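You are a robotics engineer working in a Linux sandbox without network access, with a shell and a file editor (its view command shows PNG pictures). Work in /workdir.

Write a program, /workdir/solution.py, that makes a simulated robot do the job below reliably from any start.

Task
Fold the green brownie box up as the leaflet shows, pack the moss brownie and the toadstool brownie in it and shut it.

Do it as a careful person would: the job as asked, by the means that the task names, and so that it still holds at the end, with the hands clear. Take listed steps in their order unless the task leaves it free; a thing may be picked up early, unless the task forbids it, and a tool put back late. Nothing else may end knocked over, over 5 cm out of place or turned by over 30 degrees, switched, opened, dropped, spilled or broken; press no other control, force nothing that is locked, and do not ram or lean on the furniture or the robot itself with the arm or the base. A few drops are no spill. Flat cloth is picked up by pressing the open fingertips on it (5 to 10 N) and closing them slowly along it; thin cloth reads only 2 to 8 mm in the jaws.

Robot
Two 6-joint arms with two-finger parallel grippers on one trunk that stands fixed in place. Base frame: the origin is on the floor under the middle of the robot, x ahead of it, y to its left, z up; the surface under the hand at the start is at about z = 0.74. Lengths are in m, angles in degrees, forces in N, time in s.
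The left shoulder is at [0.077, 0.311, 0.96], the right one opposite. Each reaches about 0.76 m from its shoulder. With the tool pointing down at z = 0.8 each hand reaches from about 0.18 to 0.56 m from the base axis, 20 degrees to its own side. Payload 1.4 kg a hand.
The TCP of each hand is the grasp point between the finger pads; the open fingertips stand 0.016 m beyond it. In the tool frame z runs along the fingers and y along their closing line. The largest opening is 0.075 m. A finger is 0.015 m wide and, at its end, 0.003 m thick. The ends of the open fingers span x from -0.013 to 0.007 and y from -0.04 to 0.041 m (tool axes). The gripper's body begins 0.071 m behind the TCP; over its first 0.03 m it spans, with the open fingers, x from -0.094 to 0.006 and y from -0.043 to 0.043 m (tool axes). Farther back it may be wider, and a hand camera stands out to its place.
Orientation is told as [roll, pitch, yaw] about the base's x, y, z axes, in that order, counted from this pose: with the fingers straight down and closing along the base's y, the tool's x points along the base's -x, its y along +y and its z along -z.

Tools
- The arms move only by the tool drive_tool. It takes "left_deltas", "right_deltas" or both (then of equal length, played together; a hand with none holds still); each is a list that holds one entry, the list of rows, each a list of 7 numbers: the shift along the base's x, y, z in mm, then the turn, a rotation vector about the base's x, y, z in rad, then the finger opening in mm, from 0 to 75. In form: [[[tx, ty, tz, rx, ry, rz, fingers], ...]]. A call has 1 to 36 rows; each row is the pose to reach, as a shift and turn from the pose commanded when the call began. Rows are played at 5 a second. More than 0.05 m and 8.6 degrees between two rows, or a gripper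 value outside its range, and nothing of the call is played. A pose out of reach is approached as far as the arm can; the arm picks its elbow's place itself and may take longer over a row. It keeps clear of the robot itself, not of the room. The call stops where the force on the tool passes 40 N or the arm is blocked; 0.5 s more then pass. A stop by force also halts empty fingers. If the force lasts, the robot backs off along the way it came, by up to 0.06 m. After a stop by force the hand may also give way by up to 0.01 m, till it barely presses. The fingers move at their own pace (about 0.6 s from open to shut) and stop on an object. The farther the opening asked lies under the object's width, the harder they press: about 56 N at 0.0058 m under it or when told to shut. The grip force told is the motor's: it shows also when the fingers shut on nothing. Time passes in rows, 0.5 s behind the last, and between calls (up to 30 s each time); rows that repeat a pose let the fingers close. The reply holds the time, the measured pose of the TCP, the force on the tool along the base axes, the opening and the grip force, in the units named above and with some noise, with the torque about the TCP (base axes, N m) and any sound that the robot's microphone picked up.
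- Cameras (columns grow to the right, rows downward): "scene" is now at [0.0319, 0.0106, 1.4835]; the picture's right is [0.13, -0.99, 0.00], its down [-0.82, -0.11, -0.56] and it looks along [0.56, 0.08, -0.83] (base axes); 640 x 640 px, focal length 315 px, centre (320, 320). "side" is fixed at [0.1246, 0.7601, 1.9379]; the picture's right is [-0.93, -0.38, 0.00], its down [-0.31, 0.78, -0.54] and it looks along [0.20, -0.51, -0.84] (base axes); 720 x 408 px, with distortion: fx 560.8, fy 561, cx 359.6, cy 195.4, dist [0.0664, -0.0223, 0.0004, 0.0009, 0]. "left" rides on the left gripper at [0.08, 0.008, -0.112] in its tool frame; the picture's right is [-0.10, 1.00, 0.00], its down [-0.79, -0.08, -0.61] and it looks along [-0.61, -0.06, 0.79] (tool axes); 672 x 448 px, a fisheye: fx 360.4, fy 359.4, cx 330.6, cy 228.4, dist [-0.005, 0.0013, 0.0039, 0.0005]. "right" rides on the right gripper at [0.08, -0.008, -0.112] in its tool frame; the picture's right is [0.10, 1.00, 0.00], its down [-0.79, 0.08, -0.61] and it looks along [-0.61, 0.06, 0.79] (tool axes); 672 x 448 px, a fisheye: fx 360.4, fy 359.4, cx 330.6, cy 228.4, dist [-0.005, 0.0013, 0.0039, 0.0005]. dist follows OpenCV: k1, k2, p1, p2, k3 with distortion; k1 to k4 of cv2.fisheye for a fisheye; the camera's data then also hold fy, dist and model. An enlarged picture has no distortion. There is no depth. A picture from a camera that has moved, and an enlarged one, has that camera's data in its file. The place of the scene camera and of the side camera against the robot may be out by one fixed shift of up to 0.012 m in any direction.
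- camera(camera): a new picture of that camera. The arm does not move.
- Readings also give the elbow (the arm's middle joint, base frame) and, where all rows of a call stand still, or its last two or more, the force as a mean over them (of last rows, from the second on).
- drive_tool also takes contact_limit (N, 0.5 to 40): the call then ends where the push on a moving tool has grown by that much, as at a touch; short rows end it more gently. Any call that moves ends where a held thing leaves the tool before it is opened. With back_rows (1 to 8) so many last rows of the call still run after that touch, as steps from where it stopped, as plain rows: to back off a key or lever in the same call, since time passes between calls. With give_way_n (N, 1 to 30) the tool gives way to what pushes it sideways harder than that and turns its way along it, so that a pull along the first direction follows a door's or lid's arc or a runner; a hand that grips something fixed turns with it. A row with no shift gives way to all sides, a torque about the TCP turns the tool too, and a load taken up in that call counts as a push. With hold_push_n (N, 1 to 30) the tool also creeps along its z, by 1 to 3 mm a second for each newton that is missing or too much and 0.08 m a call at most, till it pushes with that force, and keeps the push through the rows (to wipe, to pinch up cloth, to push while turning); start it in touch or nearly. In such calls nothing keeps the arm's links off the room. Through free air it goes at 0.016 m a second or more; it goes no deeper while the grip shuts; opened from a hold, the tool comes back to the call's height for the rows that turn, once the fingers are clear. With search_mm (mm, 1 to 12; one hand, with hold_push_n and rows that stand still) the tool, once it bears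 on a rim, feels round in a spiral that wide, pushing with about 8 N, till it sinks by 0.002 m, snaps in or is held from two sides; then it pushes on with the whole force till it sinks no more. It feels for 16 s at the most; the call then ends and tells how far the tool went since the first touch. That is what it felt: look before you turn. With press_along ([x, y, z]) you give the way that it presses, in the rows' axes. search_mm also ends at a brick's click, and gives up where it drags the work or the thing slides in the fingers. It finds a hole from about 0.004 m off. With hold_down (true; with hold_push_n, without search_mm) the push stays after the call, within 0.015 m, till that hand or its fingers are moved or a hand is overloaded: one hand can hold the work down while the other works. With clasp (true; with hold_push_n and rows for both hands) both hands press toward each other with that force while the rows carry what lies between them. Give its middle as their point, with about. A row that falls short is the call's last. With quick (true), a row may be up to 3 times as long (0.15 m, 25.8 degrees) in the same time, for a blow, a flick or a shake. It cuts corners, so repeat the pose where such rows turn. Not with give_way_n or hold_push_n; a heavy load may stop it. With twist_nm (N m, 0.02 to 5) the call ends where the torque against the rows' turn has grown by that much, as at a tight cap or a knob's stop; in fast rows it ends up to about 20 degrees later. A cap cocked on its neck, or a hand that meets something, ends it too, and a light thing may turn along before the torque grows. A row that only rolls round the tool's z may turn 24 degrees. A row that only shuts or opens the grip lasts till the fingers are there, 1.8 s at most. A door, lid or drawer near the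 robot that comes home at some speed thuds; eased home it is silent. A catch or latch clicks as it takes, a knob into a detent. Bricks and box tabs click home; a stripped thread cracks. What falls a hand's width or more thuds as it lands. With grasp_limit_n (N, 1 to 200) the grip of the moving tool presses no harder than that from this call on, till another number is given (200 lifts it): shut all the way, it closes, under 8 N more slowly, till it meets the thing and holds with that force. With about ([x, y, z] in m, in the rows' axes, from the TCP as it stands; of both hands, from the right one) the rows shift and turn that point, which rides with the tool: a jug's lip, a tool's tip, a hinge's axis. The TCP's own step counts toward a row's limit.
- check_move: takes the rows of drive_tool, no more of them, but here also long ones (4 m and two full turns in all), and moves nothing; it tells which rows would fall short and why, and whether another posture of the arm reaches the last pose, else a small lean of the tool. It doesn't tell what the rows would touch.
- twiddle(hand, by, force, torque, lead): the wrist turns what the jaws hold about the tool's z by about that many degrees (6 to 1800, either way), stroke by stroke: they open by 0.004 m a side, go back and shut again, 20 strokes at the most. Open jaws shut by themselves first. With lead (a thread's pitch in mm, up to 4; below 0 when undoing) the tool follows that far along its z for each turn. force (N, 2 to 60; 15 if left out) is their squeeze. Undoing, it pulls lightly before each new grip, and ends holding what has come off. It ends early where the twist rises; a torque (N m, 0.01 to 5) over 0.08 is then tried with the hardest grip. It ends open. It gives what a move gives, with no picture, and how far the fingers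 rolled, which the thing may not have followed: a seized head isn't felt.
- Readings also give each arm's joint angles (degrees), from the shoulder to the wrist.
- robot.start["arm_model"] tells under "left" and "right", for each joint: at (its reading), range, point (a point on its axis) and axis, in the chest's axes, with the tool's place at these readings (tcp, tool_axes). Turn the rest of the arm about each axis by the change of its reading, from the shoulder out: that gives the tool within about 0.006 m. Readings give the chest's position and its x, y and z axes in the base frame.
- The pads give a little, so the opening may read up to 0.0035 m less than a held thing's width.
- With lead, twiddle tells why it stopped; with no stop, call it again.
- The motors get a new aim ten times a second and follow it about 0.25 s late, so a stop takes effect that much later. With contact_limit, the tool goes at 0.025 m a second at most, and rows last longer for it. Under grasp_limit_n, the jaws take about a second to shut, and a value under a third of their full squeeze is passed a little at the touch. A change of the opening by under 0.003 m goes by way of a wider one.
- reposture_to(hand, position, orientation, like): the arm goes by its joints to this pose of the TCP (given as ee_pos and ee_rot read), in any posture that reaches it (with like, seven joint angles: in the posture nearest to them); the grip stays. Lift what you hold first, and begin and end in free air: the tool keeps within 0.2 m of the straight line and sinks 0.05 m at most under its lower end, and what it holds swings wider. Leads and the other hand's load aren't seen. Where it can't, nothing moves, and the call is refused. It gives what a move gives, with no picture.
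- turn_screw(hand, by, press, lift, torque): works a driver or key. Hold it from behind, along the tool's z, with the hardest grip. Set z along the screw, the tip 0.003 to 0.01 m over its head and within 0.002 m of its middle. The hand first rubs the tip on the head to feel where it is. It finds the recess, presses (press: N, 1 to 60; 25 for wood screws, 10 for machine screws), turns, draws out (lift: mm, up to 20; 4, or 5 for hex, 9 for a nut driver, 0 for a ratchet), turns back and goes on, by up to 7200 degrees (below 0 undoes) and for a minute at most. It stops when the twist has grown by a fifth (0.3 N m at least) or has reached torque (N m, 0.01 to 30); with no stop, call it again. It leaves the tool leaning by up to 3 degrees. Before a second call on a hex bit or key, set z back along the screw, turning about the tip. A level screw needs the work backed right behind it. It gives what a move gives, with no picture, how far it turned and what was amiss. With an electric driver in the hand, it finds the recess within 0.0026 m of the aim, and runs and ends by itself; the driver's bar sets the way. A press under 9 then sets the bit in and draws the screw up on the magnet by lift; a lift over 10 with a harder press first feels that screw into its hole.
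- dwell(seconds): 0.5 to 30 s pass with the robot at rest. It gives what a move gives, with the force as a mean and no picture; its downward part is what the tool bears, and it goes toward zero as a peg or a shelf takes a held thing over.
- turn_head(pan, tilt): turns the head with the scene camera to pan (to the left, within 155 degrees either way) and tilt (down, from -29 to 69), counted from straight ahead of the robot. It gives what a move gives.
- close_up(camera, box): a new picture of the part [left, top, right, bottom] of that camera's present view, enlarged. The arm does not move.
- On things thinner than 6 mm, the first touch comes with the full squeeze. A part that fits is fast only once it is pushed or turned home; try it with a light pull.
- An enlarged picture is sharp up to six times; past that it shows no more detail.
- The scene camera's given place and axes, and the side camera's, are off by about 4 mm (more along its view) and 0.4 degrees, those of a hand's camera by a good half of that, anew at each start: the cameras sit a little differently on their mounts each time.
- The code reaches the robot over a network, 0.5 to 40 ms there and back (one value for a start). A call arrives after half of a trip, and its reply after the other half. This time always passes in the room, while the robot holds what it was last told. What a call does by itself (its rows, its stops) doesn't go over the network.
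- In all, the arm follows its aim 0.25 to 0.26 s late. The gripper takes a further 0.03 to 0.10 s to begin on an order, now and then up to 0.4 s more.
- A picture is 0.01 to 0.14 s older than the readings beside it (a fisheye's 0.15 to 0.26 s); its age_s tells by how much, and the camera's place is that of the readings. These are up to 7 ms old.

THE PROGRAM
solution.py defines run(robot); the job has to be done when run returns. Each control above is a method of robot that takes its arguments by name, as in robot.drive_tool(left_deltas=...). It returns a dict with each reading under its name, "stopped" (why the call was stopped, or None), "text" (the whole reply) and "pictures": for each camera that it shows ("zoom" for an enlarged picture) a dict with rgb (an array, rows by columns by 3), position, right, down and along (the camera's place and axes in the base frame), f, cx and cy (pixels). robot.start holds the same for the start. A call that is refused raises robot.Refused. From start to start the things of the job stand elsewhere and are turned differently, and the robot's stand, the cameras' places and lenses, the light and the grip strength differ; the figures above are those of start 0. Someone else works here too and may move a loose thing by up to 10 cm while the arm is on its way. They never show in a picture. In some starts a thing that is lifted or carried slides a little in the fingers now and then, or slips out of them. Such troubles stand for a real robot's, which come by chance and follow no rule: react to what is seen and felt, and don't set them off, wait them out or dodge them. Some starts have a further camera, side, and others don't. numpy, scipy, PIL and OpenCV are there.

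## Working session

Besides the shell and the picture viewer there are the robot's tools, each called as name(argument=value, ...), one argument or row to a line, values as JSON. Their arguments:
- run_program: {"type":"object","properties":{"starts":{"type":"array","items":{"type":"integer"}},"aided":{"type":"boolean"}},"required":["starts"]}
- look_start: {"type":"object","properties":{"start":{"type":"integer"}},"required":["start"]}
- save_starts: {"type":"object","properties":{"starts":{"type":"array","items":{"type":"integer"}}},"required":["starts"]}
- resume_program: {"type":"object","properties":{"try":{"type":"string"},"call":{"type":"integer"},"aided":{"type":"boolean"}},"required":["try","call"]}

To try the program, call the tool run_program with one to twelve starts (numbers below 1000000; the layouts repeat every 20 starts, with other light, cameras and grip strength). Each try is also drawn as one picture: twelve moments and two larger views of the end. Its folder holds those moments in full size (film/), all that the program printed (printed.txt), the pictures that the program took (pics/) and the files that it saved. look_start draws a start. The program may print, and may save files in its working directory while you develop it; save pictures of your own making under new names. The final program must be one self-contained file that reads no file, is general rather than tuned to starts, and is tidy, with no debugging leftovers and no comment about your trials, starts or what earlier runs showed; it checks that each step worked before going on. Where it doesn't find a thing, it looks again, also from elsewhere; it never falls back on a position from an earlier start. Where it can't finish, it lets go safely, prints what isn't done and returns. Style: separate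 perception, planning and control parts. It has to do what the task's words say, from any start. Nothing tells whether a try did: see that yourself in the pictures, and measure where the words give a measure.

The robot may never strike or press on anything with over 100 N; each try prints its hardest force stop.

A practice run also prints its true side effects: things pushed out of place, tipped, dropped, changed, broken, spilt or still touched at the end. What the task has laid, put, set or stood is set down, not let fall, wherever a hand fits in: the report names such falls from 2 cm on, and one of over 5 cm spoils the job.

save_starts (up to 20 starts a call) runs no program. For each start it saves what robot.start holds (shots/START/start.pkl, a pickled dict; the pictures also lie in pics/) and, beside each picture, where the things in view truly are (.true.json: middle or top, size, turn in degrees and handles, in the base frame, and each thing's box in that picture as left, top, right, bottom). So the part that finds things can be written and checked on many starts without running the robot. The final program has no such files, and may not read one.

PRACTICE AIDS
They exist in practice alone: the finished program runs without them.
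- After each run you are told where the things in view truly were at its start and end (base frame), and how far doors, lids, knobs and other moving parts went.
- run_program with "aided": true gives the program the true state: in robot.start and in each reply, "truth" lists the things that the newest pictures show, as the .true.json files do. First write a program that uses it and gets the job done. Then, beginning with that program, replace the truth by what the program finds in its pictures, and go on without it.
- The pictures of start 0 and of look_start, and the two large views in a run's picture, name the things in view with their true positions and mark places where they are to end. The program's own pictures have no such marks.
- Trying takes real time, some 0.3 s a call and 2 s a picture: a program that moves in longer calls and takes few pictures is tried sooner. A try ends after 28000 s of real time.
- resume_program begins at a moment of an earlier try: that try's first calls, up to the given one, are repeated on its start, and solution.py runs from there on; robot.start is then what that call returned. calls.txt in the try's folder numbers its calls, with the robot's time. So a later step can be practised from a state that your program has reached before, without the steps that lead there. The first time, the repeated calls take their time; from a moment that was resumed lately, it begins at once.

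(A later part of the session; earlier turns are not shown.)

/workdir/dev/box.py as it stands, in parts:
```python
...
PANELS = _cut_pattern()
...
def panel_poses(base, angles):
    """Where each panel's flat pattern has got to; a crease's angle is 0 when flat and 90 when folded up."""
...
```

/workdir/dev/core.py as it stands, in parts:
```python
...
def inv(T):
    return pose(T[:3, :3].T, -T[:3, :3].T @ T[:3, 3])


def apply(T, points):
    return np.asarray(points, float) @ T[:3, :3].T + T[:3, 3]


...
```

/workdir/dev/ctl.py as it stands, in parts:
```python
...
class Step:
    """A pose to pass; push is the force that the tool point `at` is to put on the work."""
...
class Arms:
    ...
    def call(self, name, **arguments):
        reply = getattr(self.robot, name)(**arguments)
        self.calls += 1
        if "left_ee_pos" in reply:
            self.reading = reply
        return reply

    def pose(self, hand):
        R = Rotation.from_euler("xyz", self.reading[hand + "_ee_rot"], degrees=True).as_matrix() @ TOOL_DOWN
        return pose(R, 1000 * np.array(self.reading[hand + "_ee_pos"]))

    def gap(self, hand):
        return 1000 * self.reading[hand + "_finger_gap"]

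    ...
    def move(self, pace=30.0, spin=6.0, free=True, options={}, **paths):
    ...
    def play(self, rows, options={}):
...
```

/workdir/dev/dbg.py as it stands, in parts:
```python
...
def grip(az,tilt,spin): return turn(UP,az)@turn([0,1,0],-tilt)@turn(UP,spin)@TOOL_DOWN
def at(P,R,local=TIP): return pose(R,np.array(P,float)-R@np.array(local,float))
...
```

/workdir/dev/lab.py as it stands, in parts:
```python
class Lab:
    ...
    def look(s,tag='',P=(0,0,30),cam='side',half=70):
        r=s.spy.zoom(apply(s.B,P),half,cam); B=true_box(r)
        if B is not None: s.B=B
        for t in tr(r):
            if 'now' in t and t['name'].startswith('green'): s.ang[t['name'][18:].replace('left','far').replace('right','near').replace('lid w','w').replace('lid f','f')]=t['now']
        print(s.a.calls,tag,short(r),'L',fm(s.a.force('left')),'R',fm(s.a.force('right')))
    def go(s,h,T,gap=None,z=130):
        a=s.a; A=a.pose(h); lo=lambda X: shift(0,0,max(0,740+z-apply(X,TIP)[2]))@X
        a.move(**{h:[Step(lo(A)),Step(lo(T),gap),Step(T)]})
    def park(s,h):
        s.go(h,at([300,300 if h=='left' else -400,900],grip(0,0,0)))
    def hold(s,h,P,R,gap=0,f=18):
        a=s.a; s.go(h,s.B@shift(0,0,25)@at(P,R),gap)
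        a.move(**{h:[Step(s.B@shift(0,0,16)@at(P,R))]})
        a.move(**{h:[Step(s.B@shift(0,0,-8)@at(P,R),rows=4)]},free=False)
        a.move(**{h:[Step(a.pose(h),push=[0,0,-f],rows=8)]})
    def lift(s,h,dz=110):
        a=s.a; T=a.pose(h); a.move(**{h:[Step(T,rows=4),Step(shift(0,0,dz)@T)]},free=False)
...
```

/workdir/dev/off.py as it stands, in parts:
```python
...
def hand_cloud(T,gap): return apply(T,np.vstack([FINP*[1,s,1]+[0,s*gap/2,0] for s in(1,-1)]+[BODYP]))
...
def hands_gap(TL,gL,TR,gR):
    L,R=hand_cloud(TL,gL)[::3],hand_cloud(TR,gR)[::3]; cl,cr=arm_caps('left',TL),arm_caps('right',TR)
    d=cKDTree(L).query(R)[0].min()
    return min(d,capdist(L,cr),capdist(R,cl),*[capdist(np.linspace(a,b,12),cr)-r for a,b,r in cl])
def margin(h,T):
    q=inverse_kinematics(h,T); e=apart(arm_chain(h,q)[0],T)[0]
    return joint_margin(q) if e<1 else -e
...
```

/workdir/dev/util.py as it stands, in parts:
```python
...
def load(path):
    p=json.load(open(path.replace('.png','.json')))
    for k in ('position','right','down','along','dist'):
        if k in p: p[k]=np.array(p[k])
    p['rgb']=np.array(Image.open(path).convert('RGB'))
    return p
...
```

```bash
cd /workdir/dev; cat dbg.py lab.py off.py mk.sh e11.py; cat ../tmp/t2.py
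```

```text
def fm(v,n=0): return '('+' '.join(f'%.{n}f'%x for x in v)+')'
def tr(r):
    t=r.get('truth',[])
    return t['things'] if isinstance(t,dict) else t
def short(r):
    o=[]
    for t in tr(r):
        if t['name']=='green brownie box': o.insert(0,f"box{fm(np.array(t['centre'])*1000)}y{(t['yaw'])%360-180:.0f}t{t['tilt']}")
        elif t['name'].startswith('green') and abs(t.get('now',0))>0.7: o.append(''.join(w[0] for w in t['name'].split()[3:])+f"={t['now']:.0f}")
    return ' '.join(o)
def true_box(r):
    for t in tr(r):
        if t['name']=='green brownie box': return pose(turn(UP,t['yaw']-180),[t['centre'][0]*1000,t['centre'][1]*1000,740])
def grip(az,tilt,spin): return turn(UP,az)@turn([0,1,0],-tilt)@turn(UP,spin)@TOOL_DOWN
def at(P,R,local=TIP): return pose(R,np.array(P,float)-R@np.array(local,float))
class Spy:
    def __init__(s,a): s.a=a; s.cam={}
    def zoom(s,P,half=60,cam='side'):
        if cam not in s.cam: s.cam[cam]=s.a.call('camera',camera=cam)['pictures'][cam]
        p=s.cam[cam]; d=np.array(P)/1000-p['position']; z=d@p['along']
        u,v=p['cx']+p['f']*(d@p['right'])/z, p['cy']+p['f']*(d@p['down'])/z; H,W=p['rgb'].shape[:2]
        u=int(np.clip(u,half,W-half)); v=int(np.clip(v,half,H-half))
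        return s.a.call('close_up',camera=cam,box=[u-half,v-half,u+half,v+half])


class Lab:
    def __init__(s,robot):
        print(list(robot.start)[:40]) if 'left_ee_pos' not in robot.start else 0
        s.a=Arms(robot); s.spy=Spy(s.a); s.B=true_box(robot.start); s.ang={}
        if len(robot.start.get('pictures',{}))<3:
            s.B=pose(p=(370,-170,740)); s.look('resume')
    def look(s,tag='',P=(0,0,30),cam='side',half=70):
        r=s.spy.zoom(apply(s.B,P),half,cam); B=true_box(r)
        if B is not None: s.B=B
        for t in tr(r):
            if 'now' in t and t['name'].startswith('green'): s.ang[t['name'][18:].replace('left','far').replace('right','near').replace('lid w','w').replace('lid f','f')]=t['now']
        print(s.a.calls,tag,short(r),'L',fm(s.a.force('left')),'R',fm(s.a.force('right')))
    def go(s,h,T,gap=None,z=130):
        a=s.a; A=a.pose(h); lo=lambda X: shift(0,0,max(0,740+z-apply(X,TIP)[2]))@X
        a.move(**{h:[Step(lo(A)),Step(lo(T),gap),Step(T)]})
    def park(s,h):
        s.go(h,at([300,300 if h=='left' else -400,900],grip(0,0,0)))
    def hold(s,h,P,R,gap=0,f=18):
        a=s.a; s.go(h,s.B@shift(0,0,25)@at(P,R),gap)
        a.move(**{h:[Step(s.B@shift(0,0,16)@at(P,R))]})
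        a.move(**{h:[Step(s.B@shift(0,0,-8)@at(P,R),rows=4)]},free=False)
        a.move(**{h:[Step(a.pose(h),push=[0,0,-f],rows=8)]})
    def lift(s,h,dz=110):
        a=s.a; T=a.pose(h); a.move(**{h:[Step(T,rows=4),Step(shift(0,0,dz)@T)]},free=False)
    def drag(s,h,G,P=(0,-30,0),R=None):
        a=s.a; s.hold(h,P,grip(0,0,0) if R is None else R,75,12); T2=G@inv(s.B)@a.pose(h); d=T2[:3,3]-a.pose(h)[:3,3]; d[2]=0
        a.move(**{h:[Step(a.pose(h),push=[0,0,-12]+6*d/np.linalg.norm(d)),Step(T2,push=[0,0,-12]+6*d/np.linalg.norm(d))]},pace=12); s.lift(h,40); s.look('dragged')
    def flip(s,h,name,L,spin,v,pinch=20,push=20,roll=33):
        a=s.a; F=s.B@crease_frame(name)@shift(0,v,-1.5); ax=-F[:3,1]
        R=turn([0,1,0],5)@turn(UP,spin)@TOOL_DOWN; k=np.sign(R[0,1]); g=min(75,L+16); tout=[0,k*g/2,16]
        s.go(h,F@at([L+5,0,25],R,tout),g,100)
        for z in (14,8): a.move(**{h:[Step(F@at([L+5,0,z],R,tout))]})
        a.move(**{h:[Step(F@at([L+5,0,3],R,tout)),Step(F@at([L+5,0,2],R,tout),push=[0,0,-push],at=tout,rows=6)]})
        ms=[]
        for i in range(30):
            M=(np.array(a.reading[h+'_moment'])-np.cross(a.pose(h)[:3,2]*.016,a.force(h)))@ax; ms.append(M)
            if M<max(ms)-0.4*a.force(h)[2]*g/1000: break
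            A=a.aim[h]; a.play({h:[(about(apply(A,TIP),ax,0.6)@A,g)]})
        a.play({h:[(a.aim[h],L-12)]},dict(grasp_limit_n=pinch)); print(name,'level',fm(ms[-4:],2),len(ms),'gap %.1f'%a.gap(h),a.reading[h+'_grip_force'])
        T=a.pose(h); tin=[0,-k*a.gap(h)/2,16]; piv=apply(T,tin)
        a.move(**{h:[Step(about(piv,ax,d)@T,push=[0,0,-push],at=tin) for d in np.linspace(0,roll,7)[1:]]},spin=8); g=a.gap(h)
        a.play({h:[(a.aim[h],75)]*3}); s.lift(h,50); s.look('flipped %.1f'%g,apply(inv(s.B),F[:3,3]))
def O(rx,ry,spin): return turn([0,1,0],ry)@turn([1,0,0],rx)@turn(UP,spin)@TOOL_DOWN
def pad(P,R,d,g): return at(P,R,[0,np.sign(R[:,1]@d)*g/2,16])
OTHER={'left':'right','right':'left'}
def side(s,name,h,RR,v,HP,HR,top=135,wait=20):
    a=s.a; sx=PANELS[name][1][0]
    def arc(d,r=48,f=0):
        R=RR(d); g=float(np.interp(d,[30,90],[75,28])); c,n=np.cos(np.radians(d)),np.sin(np.radians(d))
        return Step(s.B@pad([sx*(71.5+r*c),v,r*n+2.5],R,[sx,0,0],g),g,push=f*s.B[:3,:3]@[-sx*n,0,c])
    s.go(h,shift(0,0,25)@arc(0,76).T,75,100)
    s.hold(OTHER[h],HP,HR); s.look('held')
    a.move(**{h:[Step(shift(0,0,10)@arc(0,74).T)]}); a.move(**{h:[arc(1,73)]})
    a.move(pace=8,free=False,**{h:[arc(4,45)]+[arc(d,f=4) for d in np.linspace(10,top,15)]+[arc(top,f=5)]*2}); s.look('top')
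    a.call('dwell',seconds=wait); s.look('waited')
    a.move(pace=15,free=False,**{h:[arc(d,r=52) for d in np.linspace(top,75,6)]+[Step(shift(0,0,50)@arc(80).T,50)]}); s.look('back')
    s.lift(OTHER[h])
def ear(s,sx,sy,gap=30,HP=(32,22)):
    a=s.a; h='left' if sy>0 else 'right'; o=OTHER[h]; R=O(-sy*25,0,-90*sy)
    def P(u,w,g=75,z=30,f=(0,0)): return Step(s.B@pad([sx*(71.5-u),sy*(68.3+w),z],R,[-sx,0,0],g),g,push=s.B[:3,:3]@[-sx*f[0],sy*f[1],0])
    s.go(h,P(-35,40,z=85).T,75,100)
    s.hold(o,[-sx*HP[0],-sy*HP[1],3],O(sy*25,-sx*5,90*sy)); s.look('held')
    a.move(**{h:[P(-35,40)]})
    for st in ([P(0,42,f=(3,0)),P(18,40,f=(3,-1))],[P(32,24,f=(2,-3))],[P(34,0,f=(0,-4)),P(32,-25,f=(-1,-3))]):
        a.move(pace=10,free=False,**{h:st}); s.look('e')
    a.move(pace=10,free=False,**{h:[P(32,-30,35),P(gap-2,-32,gap)]+[P(gap-2,-32,gap)]*2}); s.look('pinched'); a.call('dwell',seconds=10)
    a.move(free=False,**{h:[P(45,-30,75),P(45,-30,75),P(45,-10,75,z=90)]}); s.look('off')
    s.lift(o)
# offline clearance checks and drawings
import numpy as np, cv2, os
D=os.path.dirname(os.path.abspath(__file__))
for f in ('core.py','box.py','ctl.py','dbg.py'): exec(open(f'{D}/{f}').read())
from scipy.spatial import cKDTree, ConvexHull
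def fill(V,step=5):
    V=np.array(V,float); H=ConvexHull(V); P=[]
    for s in H.simplices:
        a,b,c=V[s]; n=int(max(np.linalg.norm(b-a),np.linalg.norm(c-a),np.linalg.norm(c-b))/step)+1
        i,j=np.meshgrid(np.arange(n+1),np.arange(n+1)); m=i+j<=n
        P.append(a+np.outer(i[m]/n,b-a)+np.outer(j[m]/n,c-a))
    P=np.vstack(P); return P[np.unique(np.round(P/step*1.5),axis=0,return_index=True)[1]]
def cube(x0,x1,y0,y1,z0,z1): return [(x,y,z) for x in(x0,x1) for y in(y0,y1) for z in(z0,z1)]
def cyl(a,b,r):
    a,b=np.array(a,float),np.array(b,float); d=(b-a)/np.linalg.norm(b-a); u=np.cross(d,[.3,.5,.8]); u/=np.linalg.norm(u); v=np.cross(d,u)
    return [e+r*(np.cos(t)*u+np.sin(t)*v) for e in(a,b) for t in np.arange(10)*np.pi/5]
SEC=[(16,-6,3),(-6,-24,8),(-28,-50,14),(-55,-94,20),(-71,-94,20)]
FIN=[[(x,y,z) for z,w,t in SEC[i:i+2] for x in(6,w) for y in(0,t)] for i in range(4)]
BODY=[cube(-94,6,-43,43,-101,-71),cyl((-44,0,-101),(-44,0,-140),30),cyl((-44,0,-140),(-44,0,-195),36),cube(78,112,-22,22,-140,-105),cube(-14,85,-4,4,-130,-120)]
FINP=np.vstack([fill(f,3) for f in FIN]); BODYP=np.vstack([fill(b,7) for b in BODY])
def hand_parts(T,gap):
    o=[apply(T,np.array(f)*[1,s,1]+[0,s*gap/2,0]) for f in FIN for s in(1,-1)]
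    return o+[apply(T,b) for b in BODY]
def hand_cloud(T,gap): return apply(T,np.vstack([FINP*[1,s,1]+[0,s*gap/2,0] for s in(1,-1)]+[BODYP]))
def arm_caps(h,T):
    _,p,_=arm_chain(h,inverse_kinematics(h,T)); return [(p[1],p[2],45),(p[2],p[3],38),(p[3],p[4],40)]
def capdist(P,caps):
    o=1e9
    for a,b,r in caps:
        t=np.clip((P-a)@(b-a)/((b-a)@(b-a)),0,1); o=min(o,np.linalg.norm(P-a-np.outer(t,b-a),axis=1).min()-r)
    return o
def hands_gap(TL,gL,TR,gR):
    L,R=hand_cloud(TL,gL)[::3],hand_cloud(TR,gR)[::3]; cl,cr=arm_caps('left',TL),arm_caps('right',TR)
    d=cKDTree(L).query(R)[0].min()
    return min(d,capdist(L,cr),capdist(R,cl),*[capdist(np.linspace(a,b,12),cr)-r for a,b,r in cl])
def margin(h,T):
    q=inverse_kinematics(h,T); e=apart(arm_chain(h,q)[0],T)[0]
    return joint_margin(q) if e<1 else -e
def panel_gap(P,T,name):
    Q=apply(inv(T),P); poly=np.array(PANELS[name][3],float); a=poly; b=np.roll(poly,-1,0)
    t=np.clip(np.einsum('nkd,kd->nk',Q[:,None,:2]-a,b-a)/((b-a)**2).sum(1),0,1)
    d=np.linalg.norm(Q[:,None,:2]-a-t[...,None]*(b-a),axis=2).min(1)
    ins=(((a[:,1]>Q[:,1:2])!=(b[:,1]>Q[:,1:2]))&(Q[:,:1]<(b[:,0]-a[:,0])*(Q[:,1:2]-a[:,1])/(b[:,1]-a[:,1]+1e-9)+a[:,0])).sum(1)%2
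    return (np.hypot(d*(1-ins),Q[:,2]-1.5)-1.5).min()
def box_gaps(T,gap,B,ang,skip=25,lim=12):
    P=hand_cloud(T,gap); P=P[apply(inv(T),P)[:,2]<16-skip]; ps=panel_poses(B,ang)
    o={n:panel_gap(P[::2],ps[n],n) for n in PANELS}; o['table']=P[:,2].min()-TABLE
    return {k:round(v) for k,v in o.items() if v<lim}
def draw(B,ang,hands,views=((200,35),(180,89),(270,10)),size=420,span=520,centre=None):
    polys=[]; ps=panel_poses(B,ang); c=B[:3,3]+[0,0,50] if centre is None else np.array(centre)
    for n in PANELS: polys.append((apply(ps[n],[(x,y,1.5) for x,y in PANELS[n][3]]),(60,170,90),n))
    for h,(T,g) in hands.items():
        for V in hand_parts(T,g)+[np.array(cyl(a,b,r)) for a,b,r in arm_caps(h,T)[1:]]:
            for s in ConvexHull(V).simplices: polys.append((V[s],(200,120,120) if h=='left' else (120,120,210),None))
    out=[]
    for az,el in views:
        w=np.array([np.cos(np.radians(az))*np.cos(np.radians(el)),np.sin(np.radians(az))*np.cos(np.radians(el)),np.sin(np.radians(el))])
        r=np.cross(UP,w); r/=np.linalg.norm(r); u=np.cross(w,r)
        I=np.full((size,size,3),245,np.uint8); Z=np.full((size,size),-1e9); yy,xx=np.mgrid[:size,:size]
        for V,col,n in polys:
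            q=np.c_[(V-c)@r*size/span+size/2,size/2-(V-c)@u*size/span,(V-c)@w]
            N=np.cross(q[1]-q[0],q[2]-q[0]); N/=np.linalg.norm(N)+1e-9
            if abs(N[2])<1e-3: continue
            m=np.zeros((size,size),np.uint8); cv2.fillPoly(m,[np.int32(q[:,:2].round())],1)
            if n: cv2.polylines(m,[np.int32(q[:,:2].round())],True,2)
            k=m>0; z=np.clip(q[0,2]-(N[0]*(xx[k]-q[0,0])+N[1]*(yy[k]-q[0,1]))/N[2],q[:,2].min(),q[:,2].max()); f=z>Z[k]
            iy,ix=yy[k][f],xx[k][f]; Z[iy,ix]=z[f]; I[iy,ix]=np.outer(np.where(m[iy,ix]==2,.4,.55+.45*abs(N[2])),col)
        out.append(I)
    return np.hstack(out)
def save(rows): cv2.imwrite('/workdir/tmp/m.png',np.vstack(rows)[...,::-1])
#!/bin/sh
cd /workdir/dev; cat "$@" > ../solution.py
def run(robot):
    s=Lab(robot); a=s.a
    side(s,'far side','right',lambda d:O(20,10,90),-25,[-25,25,3],grip(-60,35,-90))
    s.park('left'); s.flip('right','near side',63,-90,25); s.go('right',s.B@at([25,-60,100],O(25,5,90)),0)
    side(s,'near side','left',lambda d:O(-25,np.interp(d,[20,110],[-12,-30]),-90),25,[22,-28,3],O(25,4,90),wait=30)
    ear(s,-1,1)
import sys; sys.path.insert(0,'dev')
from off import *
def O(rx,ry,spin): return turn([0,1,0],ry)@turn([1,0,0],rx)@turn(UP,spin)@TOOL_DOWN
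def ear_pose(B,name,a,lean=83,r=42,depth=24):
    sx=-1 if 'near' in name else 1; sd=name.split()[0]+' side'
    P=panel_poses(B,{sd:lean,name:a})[name]; sy=PANELS[name][1][1]
    Z=np.array([-sx,0,0.]); X=np.array([0,sx*sy,0.])
    return P@at([sx*(132.5-depth),sy*(68.3+r),1.5],np.c_[X,np.cross(Z,X),Z])
rows=[]
for bx,by in ((370,-150),(410,-150),(370,-190),(410,-190)):
  B=pose(p=(bx,by,740)); TH=B@at([10,180,3],grip(-65,35,-90)); print(bx,by,round(margin('left',TH)))
  for name in ('near front ear','far front ear','near back ear','far back ear'):
    Ts=[ear_pose(B,name,a) for a in (7,45,90,120,150)]
    print(' ',name,[round(margin('right',T)) for T in Ts],[round(hands_gap(TH,0,T,3)) for T in Ts] if 'front' in name else '',box_gaps(Ts[-1],3,B,{'near side':83,'far side':83},skip=0))
B=pose(p=(370,-150,740)); TH=B@at([10,180,3],grip(-65,35,-90))
for n,a in(('near front ear',45),('far front ear',150)): rows.append(draw(B,{'near side':83,'far side':83,n:a},{'left':(TH,0),'right':(ear_pose(B,n,a),3)}))
save(rows)
```

```bash
cd /workdir; ls start0/pics runs/025_start2 runs/025_start2/pics | head -60; tail -30 runs/025_start2/calls.txt | cut -c1-150; ls tmp; cat dev/mont.py dev/util.py
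```

```text
runs/025_start2:
calls.txt
film
film.png
pics
printed.txt
solution.py

runs/025_start2/pics:
029_side.json
029_side.png
030_zoom.json
030_zoom.png
037_zoom.json
037_zoom.png
042_zoom.json
042_zoom.png
045_zoom.json
045_zoom.png
047_zoom.json
047_zoom.png
070_zoom.json
070_zoom.png
079_zoom.json
079_zoom.png
083_zoom.json
083_zoom.png
086_zoom.json
086_zoom.png
088_zoom.json
088_zoom.png
096_zoom.json
096_zoom.png
099_zoom.json
099_zoom.png
101_zoom.json
101_zoom.png
104_zoom.json
104_zoom.png
106_zoom.json
106_zoom.png
110_zoom.json
110_zoom.png

start0/pics:
000_left.json
000_left.png
000_right.json
000_right.png
000_scene.json
000_scene.png
000_side.json
000_side.png
61 122.9 s drive_tool
62 123.0 s close_up
63 123.7 s drive_tool
64 124.4 s drive_tool
65 129.4 s drive_tool
66 129.4 s close_up
67 159.9 s dwell
68 159.9 s close_up
69 163.0 s drive_tool
70 163.0 s close_up
71 165.2 s drive_tool
72 167.1 s drive_tool
73 168.8 s drive_tool
74 169.7 s drive_tool
75 171.0 s drive_tool
76 173.1 s drive_tool
77 173.1 s close_up
78 174.1 s drive_tool
79 175.8 s drive_tool
80 175.8 s close_up
81 177.0 s drive_tool
82 177.0 s close_up
83 178.9 s drive_tool
84 179.0 s close_up
85 180.9 s drive_tool
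86 180.9 s close_up
87 191.5 s dwell
88 193.0 s drive_tool
89 193.0 s close_up
90 195.2 s drive_tool
blank.png
leaf.png
m.png
m0.png
m12.png
m18.png
m6.png
rect.png
rect_raw.png
t1.py
t2.py
t3.py
top.py
import sys,glob,numpy as np
from PIL import Image, ImageDraw
# mont.py run pattern cols size [first last]
run,pat,cols,size=sys.argv[1],sys.argv[2],int(sys.argv[3]),int(sys.argv[4])
d=sorted(glob.glob(f'runs/{run}*'))[-1] if run!='last' else sorted(glob.glob('runs/*'))[-1]
fs=sorted(sum([glob.glob(f'{d}/pics/*{p}*.png') for p in pat.split(',')],[]))
if len(sys.argv)>5: fs=[f for f in fs if int(sys.argv[5])<=int(f.split('/')[-1].split('_')[0])<=int(sys.argv[6])]
ims=[]
for f in fs:
    I=Image.open(f).convert('RGB'); a=np.array(I).astype(float); a=255*np.clip(a/np.percentile(a,99),0,1)**0.8
    I=Image.fromarray(a.astype(np.uint8)); I=I.resize((size,size*I.height//I.width),Image.LANCZOS)
    ImageDraw.Draw(I).text((3,3),f.split('/')[-1][:-4],fill='red'); ims.append(I)
h=max(i.height for i in ims)
M=Image.new('RGB',(cols*size,h*((len(ims)+cols-1)//cols)))
for k,I in enumerate(ims): M.paste(I,(k%cols*size,k//cols*h))
M.save('tmp/m.png'); print(d,len(ims))
import json, numpy as np, cv2, pickle, glob
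from PIL import Image, ImageDraw
def load(path):
    p=json.load(open(path.replace('.png','.json')))
    for k in ('position','right','down','along','dist'):
        if k in p: p[k]=np.array(p[k])
    p['rgb']=np.array(Image.open(path).convert('RGB'))
    return p
def project(p,P):
    d=np.asarray(P,float)-p['position']
    x=d@p['right'];y=d@p['down'];z=d@p['along']
    m=p.get('model')
    if m=='fisheye':
        r=np.hypot(x,y)+1e-12; th=np.arctan2(r,z); k=p['dist']
        t=th*(1+k[0]*th**2+k[1]*th**4+k[2]*th**6+k[3]*th**8)
        a,b=x/r*t,y/r*t
    else:
        a,b=x/z,y/z
        if m=='radial':
            k=p['dist'];r2=a*a+b*b;s=1+k[0]*r2+k[1]*r2*r2+k[4]*r2**3
            a,b=a*s+2*k[2]*a*b+k[3]*(r2+2*a*a), b*s+k[2]*(r2+2*b*b)+2*k[3]*a*b
    return np.stack([p['cx']+p['f']*a,p['cy']+p.get('fy',p['f'])*b],-1)
```

View /workdir/start0/pics/000_scene.png

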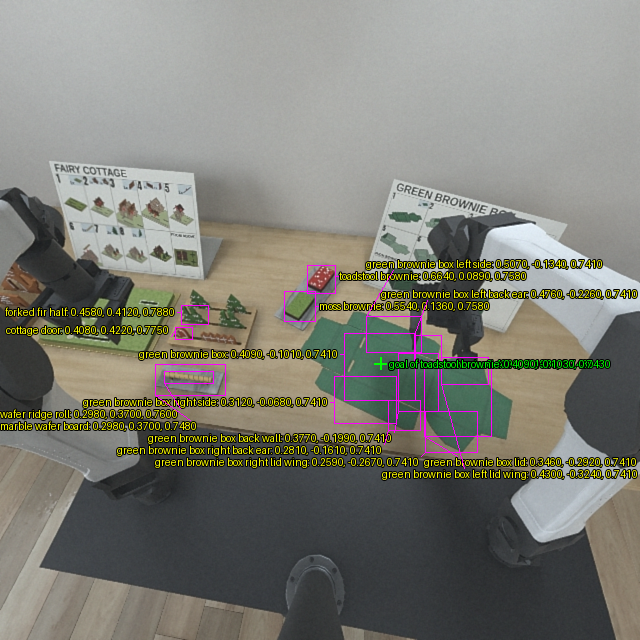

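View /workdir/tmp/leaf.png

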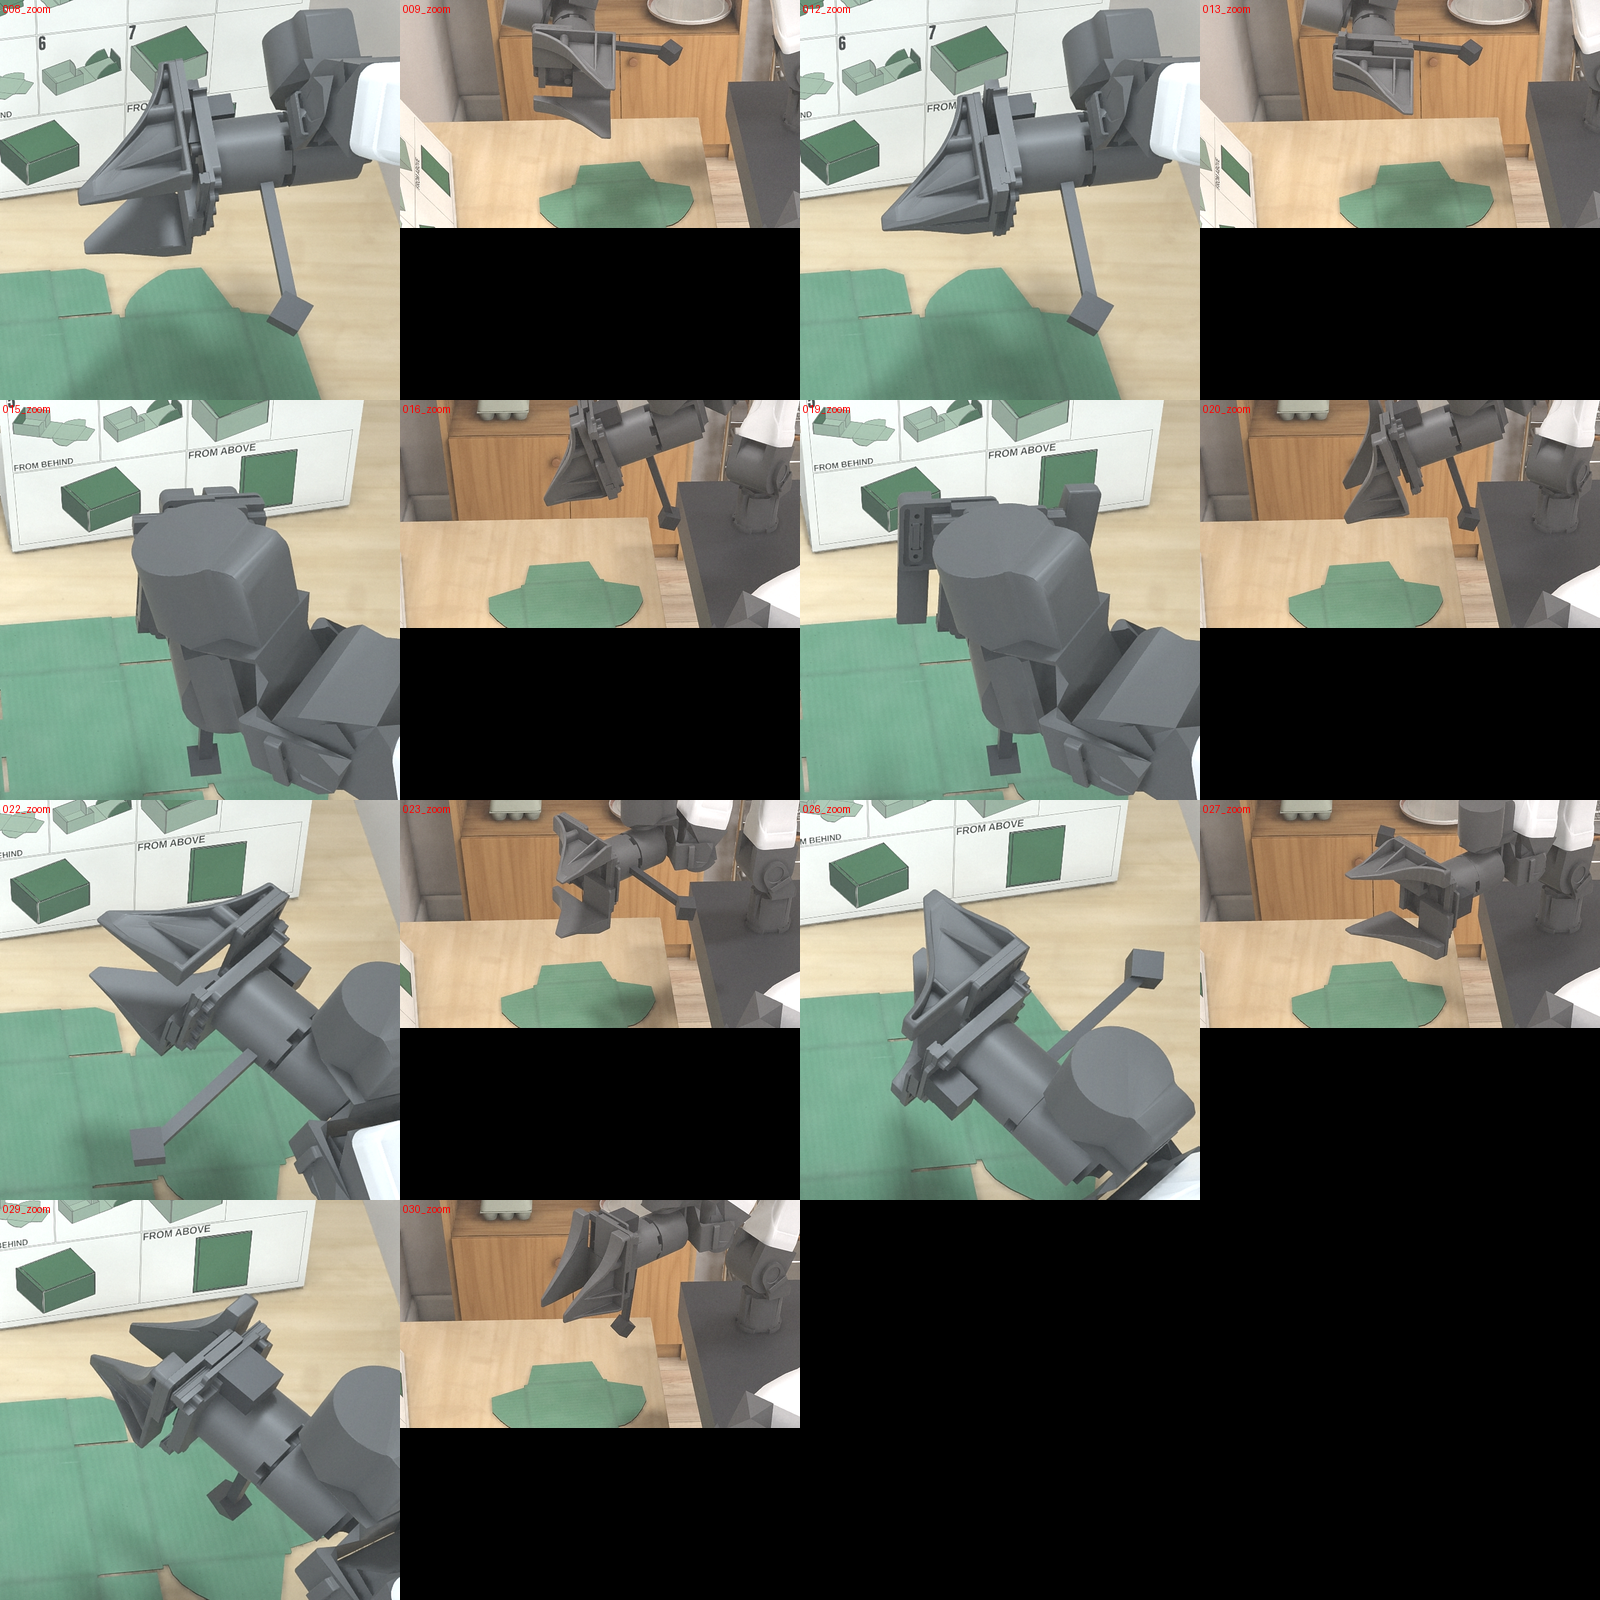

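```bash
cd /workdir; cat runs/025_start2/printed.txt | cut -c1-260 | head -60; python3 -c "
import json
t=json.load(open('shots/2/pics/000_scene.true.json'))
print(json.dumps(t)[:3000])"
```

```text
2 resume box(370 -139 741)y0t0 ls=10 L (-0 -1 2) R (-0 -2 -2)
8 held box(375 -147 741)y0t0 ls=10 L (-6 6 26) R (1 1 2)
12 top box(376 -147 741)y0t0 ls=135 lbe=-2 lfe=-2 L (-5 7 24) R (9 -0 2)
14 waited box(376 -148 741)y0t0 ls=136 lbe=-2 lfe=-2 L (-6 6 24) R (8 -0 -0)
16 back box(376 -148 741)y0t0 ls=80 lbe=-1 lfe=-1 L (-6 7 24) R (-1 2 -4)
near side level (0.50 0.52 0.51 -0.26) 8 gap 57.0 16.2
34 flipped 57.0 box(372 -150 741)y0t0 rs=9 ls=80 lbe=-1 L (-4 -1 -1) R (-0 -1 -2)
41 held box(372 -150 741)y0t0 rs=9 ls=80 lbe=-1 lfe=-1 L (0 0 3) R (-1 -2 24)
45 top box(374 -149 741)y-1t0 rs=136 ls=80 rfe=-2 lbe=-1 rbe=-2 lfe=-1 L (-9 8 6) R (-0 0 24)
47 waited box(375 -149 741)y-1t0 rs=139 ls=80 rfe=-8 lbe=-1 rbe=-8 lfe=-1 L (-8 7 5) R (0 -1 23)
49 back box(375 -149 741)y-1t0 ls=80 rs=82 lbe=-1 rfe=-1 rbe=-1 lfe=-1 L (-0 0 -4) R (-1 -2 24)
56 held box(375 -149 741)y-1t0 ls=80 lbe=-1 rfe=-1 rs=82 rbe=-1 lfe=-1 L (-1 -0 2) R (1 -1 23)
59 e box(375 -149 742)y-1t0 rfe=11 ls=80 lbe=-1 rs=105 fw=-2 wt=1 rbe=-1 lfe=-1 L (-10 6 2) R (2 -2 23)
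61 e box(375 -149 743)y-1t1 rfe=11 ls=80 bw=1 lbe=-1 rs=114 fw=-4 wt=3 rbe=-1 lfe=-1 L (-10 10 5) R (1 -2 24)
63 e box(375 -149 741)y-1t0 rs=127 ls=80 lbe=-1 rbe=-1 wt=1 lfe=-1 L (-5 9 2) R (1 -1 23)
65 pinched box(375 -149 741)y-1t0 rs=123 ls=80 lbe=-1 rbe=-1 wt=1 lfe=-1 L (-7 8 3) R (1 -1 24)
68 off box(376 -149 741)y-1t0 ls=80 rfe=-1 lbe=-1 rs=85 rbe=-1 lfe=-1 wt=1 L (-2 1 -3) R (1 -2 23)
{"time_s": 0.0, "things": [{"name": "green brownie box", "centre": [0.368, -0.106, 0.741], "size": [0.143, 0.143, 0.003], "yaw": -179.0, "tilt": 0, "foot_top_z": [0.74, 0.743], "box": [344, 282, 401, 335]}, {"name": "moss brownie", "centre": [0.259, 0.208, 0.758], "size": [0.05, 0.085, 0.02], "yaw": -93.0, "tilt": 0, "foot_top_z": [0.748, 0.768], "box": [228, 319, 257, 356]}, {"name": "green brownie box inside", "top": [0.368, -0.108, 0.743], "size": [0.116, 0.106], "yaw": -179.0}, {"name": "toadstool brownie", "centre": [0.379, 0.202, 0.758], "size": [0.05, 0.085, 0.02], "yaw": -93.0, "tilt": 0, "foot_top_z": [0.748, 0.768], "box": [239, 277, 266, 311]}, {"name": "green brownie box right side", "centre": [0.265, -0.109, 0.741], "moves": "turns", "axis": [-0.02, 1.0, 0.0], "pivot": [0.297, -0.108, 0.741], "now": -0.0, "shut_open": [90.0, 0.0], "box": [344, 332, 402, 359]}, {"name": "green brownie box front wall", "centre": [0.366, -0.003, 0.741], "moves": "turns", "axis": [1.0, 0.02, 0.0], "pivot": [0.367, -0.035, 0.741], "now": -0.0, "shut_open": [90.0, 0.0], "box": [318, 281, 344, 333]}, {"name": "green brownie box right front ear", "centre": [0.263, -0.011, 0.741], "handles": [[0.267, 0.012, 0.741]], "moves": "turns", "axis": [1.0, 0.02, 0.0], "pivot": [0.263, -0.04, 0.741], "now": -0.0, "shut_open": [90.0, 0.0], "box": [320, 332, 345, 356]}, {"name": "green brownie box wall top",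 "centre": [0.366, 0.032, 0.741], "moves": "turns", "axis": [1.0, 0.02, 0.0], "pivot": [0.366, 0.028, 0.741], "now": -0.0, "shut_open": [90.0, 0.0], "box": [316, 282, 321, 330]}, {"name": "green brownie box inner wall", "centre": [0.365, 0.066, 0.741], "handles": [[0.364, 0.089, 0.741]], "moves": "turns", "axis": [1.0, 0.02, 0.0], "pivot": [0.365, 0.035, 0.741], "now": -0.0, "shut_open": [90.0, 0.0], "box": [291, 282, 318, 330]}, {"name": "green brownie box right back ear", "centre": [0.267, -0.206, 0.741], "handles": [[0.272, -0.229, 0.741]], "moves": "turns", "axis": [-1.0, -0.02, 0.0], "pivot": [0.266, -0.177, 0.741], "now": 0.0, "shut_open": [90.0, 0.0], "box": [400, 336, 426, 359]}, {"name": "green brownie box back wall", "centre": [0.371, -0.21, 0.741], "moves": "turns", "axis": [-1.0, -0.02, 0.0], "pivot": [0.37, -0.178, 0.741], "now": -0.0, "shut_open": [90.0, 0.0], "box": [398, 284, 427, 336]}, {"name": "green brownie box left side", "centre": [0.472, -0.104, 0.741], "moves": "turns", "axis": [0.02, -1.0, 0.0], "pivot": [0.44, -0.105, 0.741], "now": -0.0, "shut_open": [90.0, 0.0], "box": [349, 262, 397, 284]}, {"name": "green brownie box left front ear", "centre": [0.469, -0.007, 0.741], "handles": [[0.457, 0.016, 0.741]], "moves": "turns", "axis": [1.0, 0.02, 0.0], "pivot": [0.471, -0.036, 0.741], "now": -0.0, "shut_open": [90.0, 0.0], "box": [323, 262, 345, 281]}, {"name": "marble brownie board", "centre": [0.319, 0.205, 0.744], "size": [0.1, 0.24, 0.008], "yaw": -93.0, "tilt": 0, "foot_top_z": [0.74, 0.748], "box": [218, 275, 277, 366]}, {"name": "green br
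```

```bash
cd /workdir; cat > tmp/t4.py <<'E'
import sys; sys.path.insert(0,'dev')
from off import *
import itertools
def ear_pose(B,name,a,lean=83,r=42,depth=24):
    sx=-1 if 'near' in name else 1; sd=name.split()[0]+' side'
    P=panel_poses(B,{sd:lean,name:a})[name]; sy=PANELS[name][1][1]
    Z=np.array([-sx,0,0.]); X=np.array([0,sx*sy,0.])
    return P@at([sx*(132.5-depth),sy*(68.3+r),1.5],np.c_[X,np.cross(Z,X),Z])
B=pose(p=(375,-149,740))
for name in ('near front ear','far front ear'):
  Ts=[ear_pose(B,name,a) for a in (0,30,70,110,150)]
  res=[]
  for hx,az,tilt,spin in itertools.product((-45,0,45),(-90,-70,-50),(25,40),(-90,-45,0,45,90)):
    TH=B@at([hx,180,3],grip(az,tilt,spin)); m=margin('left',TH)
    if m<8: continue
    low=hand_cloud(TH,0); loc=apply(inv(TH),low); lowz=(low[loc[:,2]<-30,2]).min()-740
    g=min(hands_gap(TH,0,T,35) for T in Ts)
    res.append((round(min(g,m*3)),hx,az,tilt,spin,round(m),round(g),round(lowz)))
  print(name); [print(r) for r in sorted(res)[::-1][:8]]
E
time python3 tmp/t4.py
```

```text
near front ear
(39, 45, -90, 40, 90, 51, 39, 29)
(39, 45, -90, 40, 45, 52, 39, 29)
(34, 45, -70, 40, 45, 61, 34, 29)
(34, 0, -90, 40, 90, 52, 34, 29)
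(22, 45, -90, 25, 45, 58, 22, 39)
(19, 45, -50, 40, 45, 53, 19, 29)
(15, 45, -70, 25, 45, 70, 15, 39)
(12, 0, -70, 40, 45, 51, 12, 29)
far front ear
(81, -45, -50, 40, 90, 29, 81, 29)
(78, -45, -50, 40, -90, 26, 88, 29)
(64, -45, -50, 25, -90, 30, 64, 39)
(62, -45, -70, 40, 90, 39, 62, 29)
(61, 0, -50, 40, 90, 38, 61, 29)
(61, 0, -50, 40, -90, 24, 61, 29)
(58, -45, -90, 40, -45, 27, 58, 29)
(54, -45, -50, 25, 90, 41, 54, 39)
real	0m12.127s
user	0m10.294s
sys	0m0.202s
```

```bash
cd /workdir/dev; python3 - <<'E'
s=open('lab.py').read()
s=s[:s.index('def ear(s,sx,sy')]
s+='''def ear_pose(B,name,a,lean=83,r=42,depth=24):
    sx=-1 if 'near' in name else 1; sd=name.split()[0]+' side'
    P=panel_poses(B,{sd:lean,name:a})[name]; sy=PANELS[name][1][1]
    Z=np.array([-sx,0,0.]); X=np.array([0,sx*sy,0.])
    return P@at([sx*(132.5-depth),sy*(68.3+r),1.5],np.c_[X,np.cross(Z,X),Z])
def ear(s,name,top=150,wait=20,h='right',r=42,depth=20):
    a=s.a; sd=name.split()[0]+' side'; lean=s.ang.get(sd,82)
    E=lambda d,dp=depth,ln=lean:ear_pose(s.B,name,d,ln,r,dp)
    s.go(h,E(0,-15),36,110); a.call('camera',camera=h)
    a.move(**{h:[Step(E(0))]}); a.play({h:[(a.aim[h],0)]*2},dict(grasp_limit_n=30)); s.look(name+' gap %.1f'%a.gap(h))
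    a.move(free=False,**{h:[Step(E(d,ln=min(84,lean+d/20))) for d in np.linspace(0,top,26)[1:]]}); s.look('top'); a.call('camera',camera=h)
    a.call('dwell',seconds=wait); s.look('waited')
    a.move(free=False,**{h:[Step(E(d,ln=84)) for d in np.linspace(top,90,11)[1:]]}); s.look('back')
    a.play({h:[(a.aim[h],24)]*2}); a.move(**{h:[Step(E(90,-30))]}); s.look('off'); a.call('camera',camera=h)
'''
open('lab.py','w').write(s)
E
cat > e13.py <<'E'
def run(robot):
    s=Lab(robot); a=s.a
    s.park('right'); s.hold('left',[10,183,3],grip(-85,40,90)); s.look('held')
    for n in ('near front ear','far front ear','far back ear','near back ear'): ear(s,n)
    s.park('right'); s.lift('left'); s.look('end')
E
./mk.sh core.py box.py ctl.py dbg.py lab.py e13.py
```

```text
(no output)
```

resume_program(
  try="025_start2",
  call=71,
  aided=true,
)

```text
start 2: the program ran to its end; ended at 361 s after 79 calls; force stops 0; side effects: none; picture: runs/026_start2/film.png
truly, at the start (base frame, m): green brownie box middle [0.368, -0.106, 0.741], turned -179.0 degrees; moss brownie middle [0.259, 0.208, 0.758], turned -93.0 degrees; green brownie box inside top [0.368, -0.108, 0.743], turned -179.0 degrees; toadstool brownie middle [0.379, 0.202, 0.758], turned -93.0 degrees; green brownie box right side middle [0.265, -0.109, 0.741], turned to -0.0 degrees (shut 90.0, open 0.0); green brownie box front wall middle [0.366, -0.003, 0.741], turned to -0.0 degrees (shut 90.0, open 0.0); green brownie box right front ear middle [0.263, -0.011, 0.741], turned to -0.0 degrees (shut 90.0, open 0.0); green brownie box wall top middle [0.366, 0.032, 0.741], turned to -0.0 degrees (shut 90.0, open 0.0); green brownie box inner wall middle [0.365, 0.066,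 0.741], turned to -0.0 degrees (shut 90.0, open 0.0); green brownie box right back ear middle [0.267, -0.206, 0.741], turned to 0.0 degrees (shut 90.0, open 0.0); green brownie box back wall middle [0.371, -0.21, 0.741], turned to -0.0 degrees (shut 90.0, open 0.0); green brownie box left side middle [0.472, -0.104, 0.741], turned to -0.0 degrees (shut 90.0, open 0.0); green brownie box left front ear middle [0.469, -0.007, 0.741], turned to -0.0 degrees (shut 90.0, open 0.0); marble brownie board middle [0.319, 0.205, 0.744], turned -93.0 degrees; green brownie box left back ear middle [0.473, -0.202, 0.741], turned to 0.0 degrees (shut 90.0, open 0.0); green brownie box lid middle [0.373, -0.308, 0.741], turned to -0.0 degrees (shut 90.0, open 0.0)
truly, at the end (base frame, m): green brownie box middle [0.375, -0.149, 0.742], turned 179.0 degrees; moss brownie middle [0.259, 0.208, 0.758], turned -93.0 degrees; green brownie box inside top [0.374, -0.15, 0.743], turned 179.0 degrees; toadstool brownie middle [0.379, 0.202, 0.758], turned -93.0 degrees; green brownie box inner wall middle [0.378, 0.024, 0.742], turned to 0.1 degrees (shut 90.0, open 0.0); green brownie box wall top middle [0.377, -0.011, 0.742], turned to -0.1 degrees (shut 90.0, open 0.0); green brownie box left front ear middle [0.423, -0.081, 0.777], turned to 88.6 degrees (shut 90.0, open 0.0); green brownie box front wall middle [0.376, -0.045, 0.742], turned to -0.0 degrees (shut 90.0, open 0.0); green brownie box right front ear middle [0.329, -0.08, 0.777], turned to 90.2 degrees (shut 90.0, open 0.0); green brownie box right lid wing middle [0.28, -0.352, 0.742], turned to 0.3 degrees (shut 90.0, open 0.0); green brownie box lid flap middle [0.369, -0.443, 0.742], turned to 0.0 degrees (shut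 90.0, open 0.0); green brownie box lid middle [0.371, -0.35, 0.741], turned to -0.0 degrees (shut 90.0, open 0.0); marble brownie board middle [0.319, 0.205, 0.744], turned -93.0 degrees; green brownie box left side middle [0.451, -0.15, 0.773], turned to 81.1 degrees (shut 90.0, open 0.0); green brownie box right back ear middle [0.327, -0.217, 0.777], turned to 88.8 degrees (shut 90.0, open 0.0); green brownie box right side middle [0.299, -0.147, 0.773], turned to 82.1 degrees (shut 90.0, open 0.0)
truly, parts that move: green brownie box right side turns from 90 (shut) to 0 (open) degrees: -0 at the start, -0 to 138.6 on the way, 82.1 at the end; green brownie box front wall turns from 90 (shut) to 0 (open) degrees: -0 at the start, -4.6 to 0.6 on the way, -0 at the end; green brownie box right front ear turns from 90 (shut) to 0 (open) degrees: -0 at the start, -7.5 to 150.9 on the way, 90.2 at the end; green brownie box wall top turns from 90 (shut) to 0 (open) degrees: -0 at the start, -0.2 to 1.4 on the way, -0.1 at the end; green brownie box inner wall turns from 90 (shut) to 0 (open) degrees: -0 at the start, -0 to 2.3 on the way, 0.1 at the end; green brownie box right back ear turns from 90 (shut) to 0 (open) degrees: 0 at the start, -7.5 to 148.6 on the way, 88.8 at the end; green brownie box back wall turns from 90 (shut) to 0 (open) degrees: -0 at the start, -0.9 to 1.2 on the way, 0 at the end; green brownie box left side turns from 90 (shut) to 0 (open) degrees: -0 at the start, -0 to 135.6 on the way, 81.1 at the end
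2 resume box(375 -149 741)y-1t0 rs=82 rfe=-1 ls=80 lbe=-1 rbe=-1 lfe=-1 L (-0 -0 -3) R (-0 -0 -2)
8 held box(375 -149 741)y-1t0 lfe=-1 rfe=-1 ls=80 rs=82 rbe=-1 L (3 0 17) R (-4 2 -2)
13 near front ear gap 2.1 box(375 -149 742)y-1t1 rs=80 lfe=-1 ls=80 rbe=-1 bw=-1 lbe=-1 L (3 0 15) R (2 1 3)
16 top box(375 -149 744)y-1t1 iw=2 rfe=150 rs=83 wt=1 fw=-4 lfe=-1 rbe=-1 ls=80 lbe=-1 L (3 0 16) R (5 3 -2)
19 waited box(375 -149 745)y-1t1 iw=2 rfe=151 rs=83 wt=1 fw=-5 lfe=-1 rbe=-1 ls=80 lbe=-1 L (3 0 16) R (4 2 -4)
21 back box(375 -149 741)y-1t0 rfe=92 rs=83 lfe=-1 ls=80 rbe=-1 lbe=-1 L (1 -1 16) R (-5 -4 1)
24 off box(375 -149 741)y-1t0 rfe=90 rs=83 lfe=-1 ls=80 rbe=-1 lbe=-1 L (1 -1 16) R (-0 -2 -3)
30 far front ear gap 2.4 box(375 -149 742)y-1t0 lfe=-1 ls=80 rfe=90 rs=83 lbe=-1 rbe=-1 L (2 -1 15) R (-0 -2 5)
33 top box(375 -149 742)y-1t0 lfe=148 ls=87 fw=-1 rfe=90 lbe=-1 rs=83 rbe=-1 L (1 0 16) R (5 2 0)
36 waited box(375 -149 743)y-1t1 iw=1 lfe=149 ls=86 fw=-2 rfe=90 lbe=-1 rs=83 rbe=-1 L (1 -0 16) R (4 1 -2)
38 back box(375 -149 742)y-1t0 lfe=89 rfe=90 ls=86 rs=83 lbe=-1 rbe=-1 L (1 0 16) R (4 1 4)
41 off box(375 -149 742)y-1t0 lfe=89 ls=81 rfe=90 rs=83 lbe=-1 rbe=-1 L (2 -0 17) R (-11 -5 0)
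47 far back ear gap 2.4 box(375 -149 742)y-1t0 lbe=1 ls=82 lfe=89 rfe=90 rbe=-1 L (1 0 16) R (1 -1 3)
50 top box(375 -149 742)y-1t0 lbe=150 ls=85 fw=-1 lfe=89 rfe=90 rs=83 rbe=-1 L (2 -0 16) R (8 2 -4)
53 waited box(375 -149 743)y-1t0 iw=1 lbe=151 ls=85 fw=-2 lfe=89 rfe=90 rs=83 rbe=-1 L (0 1 16) R (6 1 -3)
55 back box(375 -149 743)y-1t0 lbe=92 ls=85 fw=-2 rbe=-1 lfe=89 rs=83 rfe=90 L (1 -1 16) R (-7 -1 1)
58 off box(375 -149 742)y-1t0 lbe=90 fw=-1 ls=81 lfe=89 rfe=90 rbe=-1 rs=83 L (0 -0 16) R (-9 0 1)
64 near back ear gap 2.4 box(375 -149 742)y-1t0 rbe=-2 fw=-1 rs=81 lfe=89 rfe=90 lbe=90 L (1 0 17) R (1 -1 1)
67 top box(375 -149 742)y-1t0 rbe=148 rs=81 rfe=90 lbe=90 lfe=89 ls=81 L (0 -1 17) R (6 3 -3)
70 waited box(375 -149 742)y-1t0 rbe=149 rs=81 fw=-1 rfe=90 lbe=90 lfe=89 ls=81 L (0 0 17) R (4 3 -3)
72 back box(375 -149 742)y-1t0 rbe=90 rs=82 lbe=90 lfe=89 rfe=90 ls=81 L (1 -0 16) R (6 2 -1)
75 off box(375 -149 742)y-1t0 rbe=89 rs=82 lbe=90 lfe=89 rfe=90 ls=81 L (0 1 16) R (-1 -2 -3)
79 end box(375 -149 742)y-1t0 lfe=89 rfe=90 ls=81 rbe=89 rs=82 L (-1 2 -4) R (-5 2 -2)
```

```bash
cd /workdir
python3 dev/mont.py last right 4 400; tail -3 runs/026_start2/calls.txt
```

```text
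runs/026_start2 12
148 359.1 s drive_tool
149 361.2 s drive_tool
150 361.2 s close_up
```

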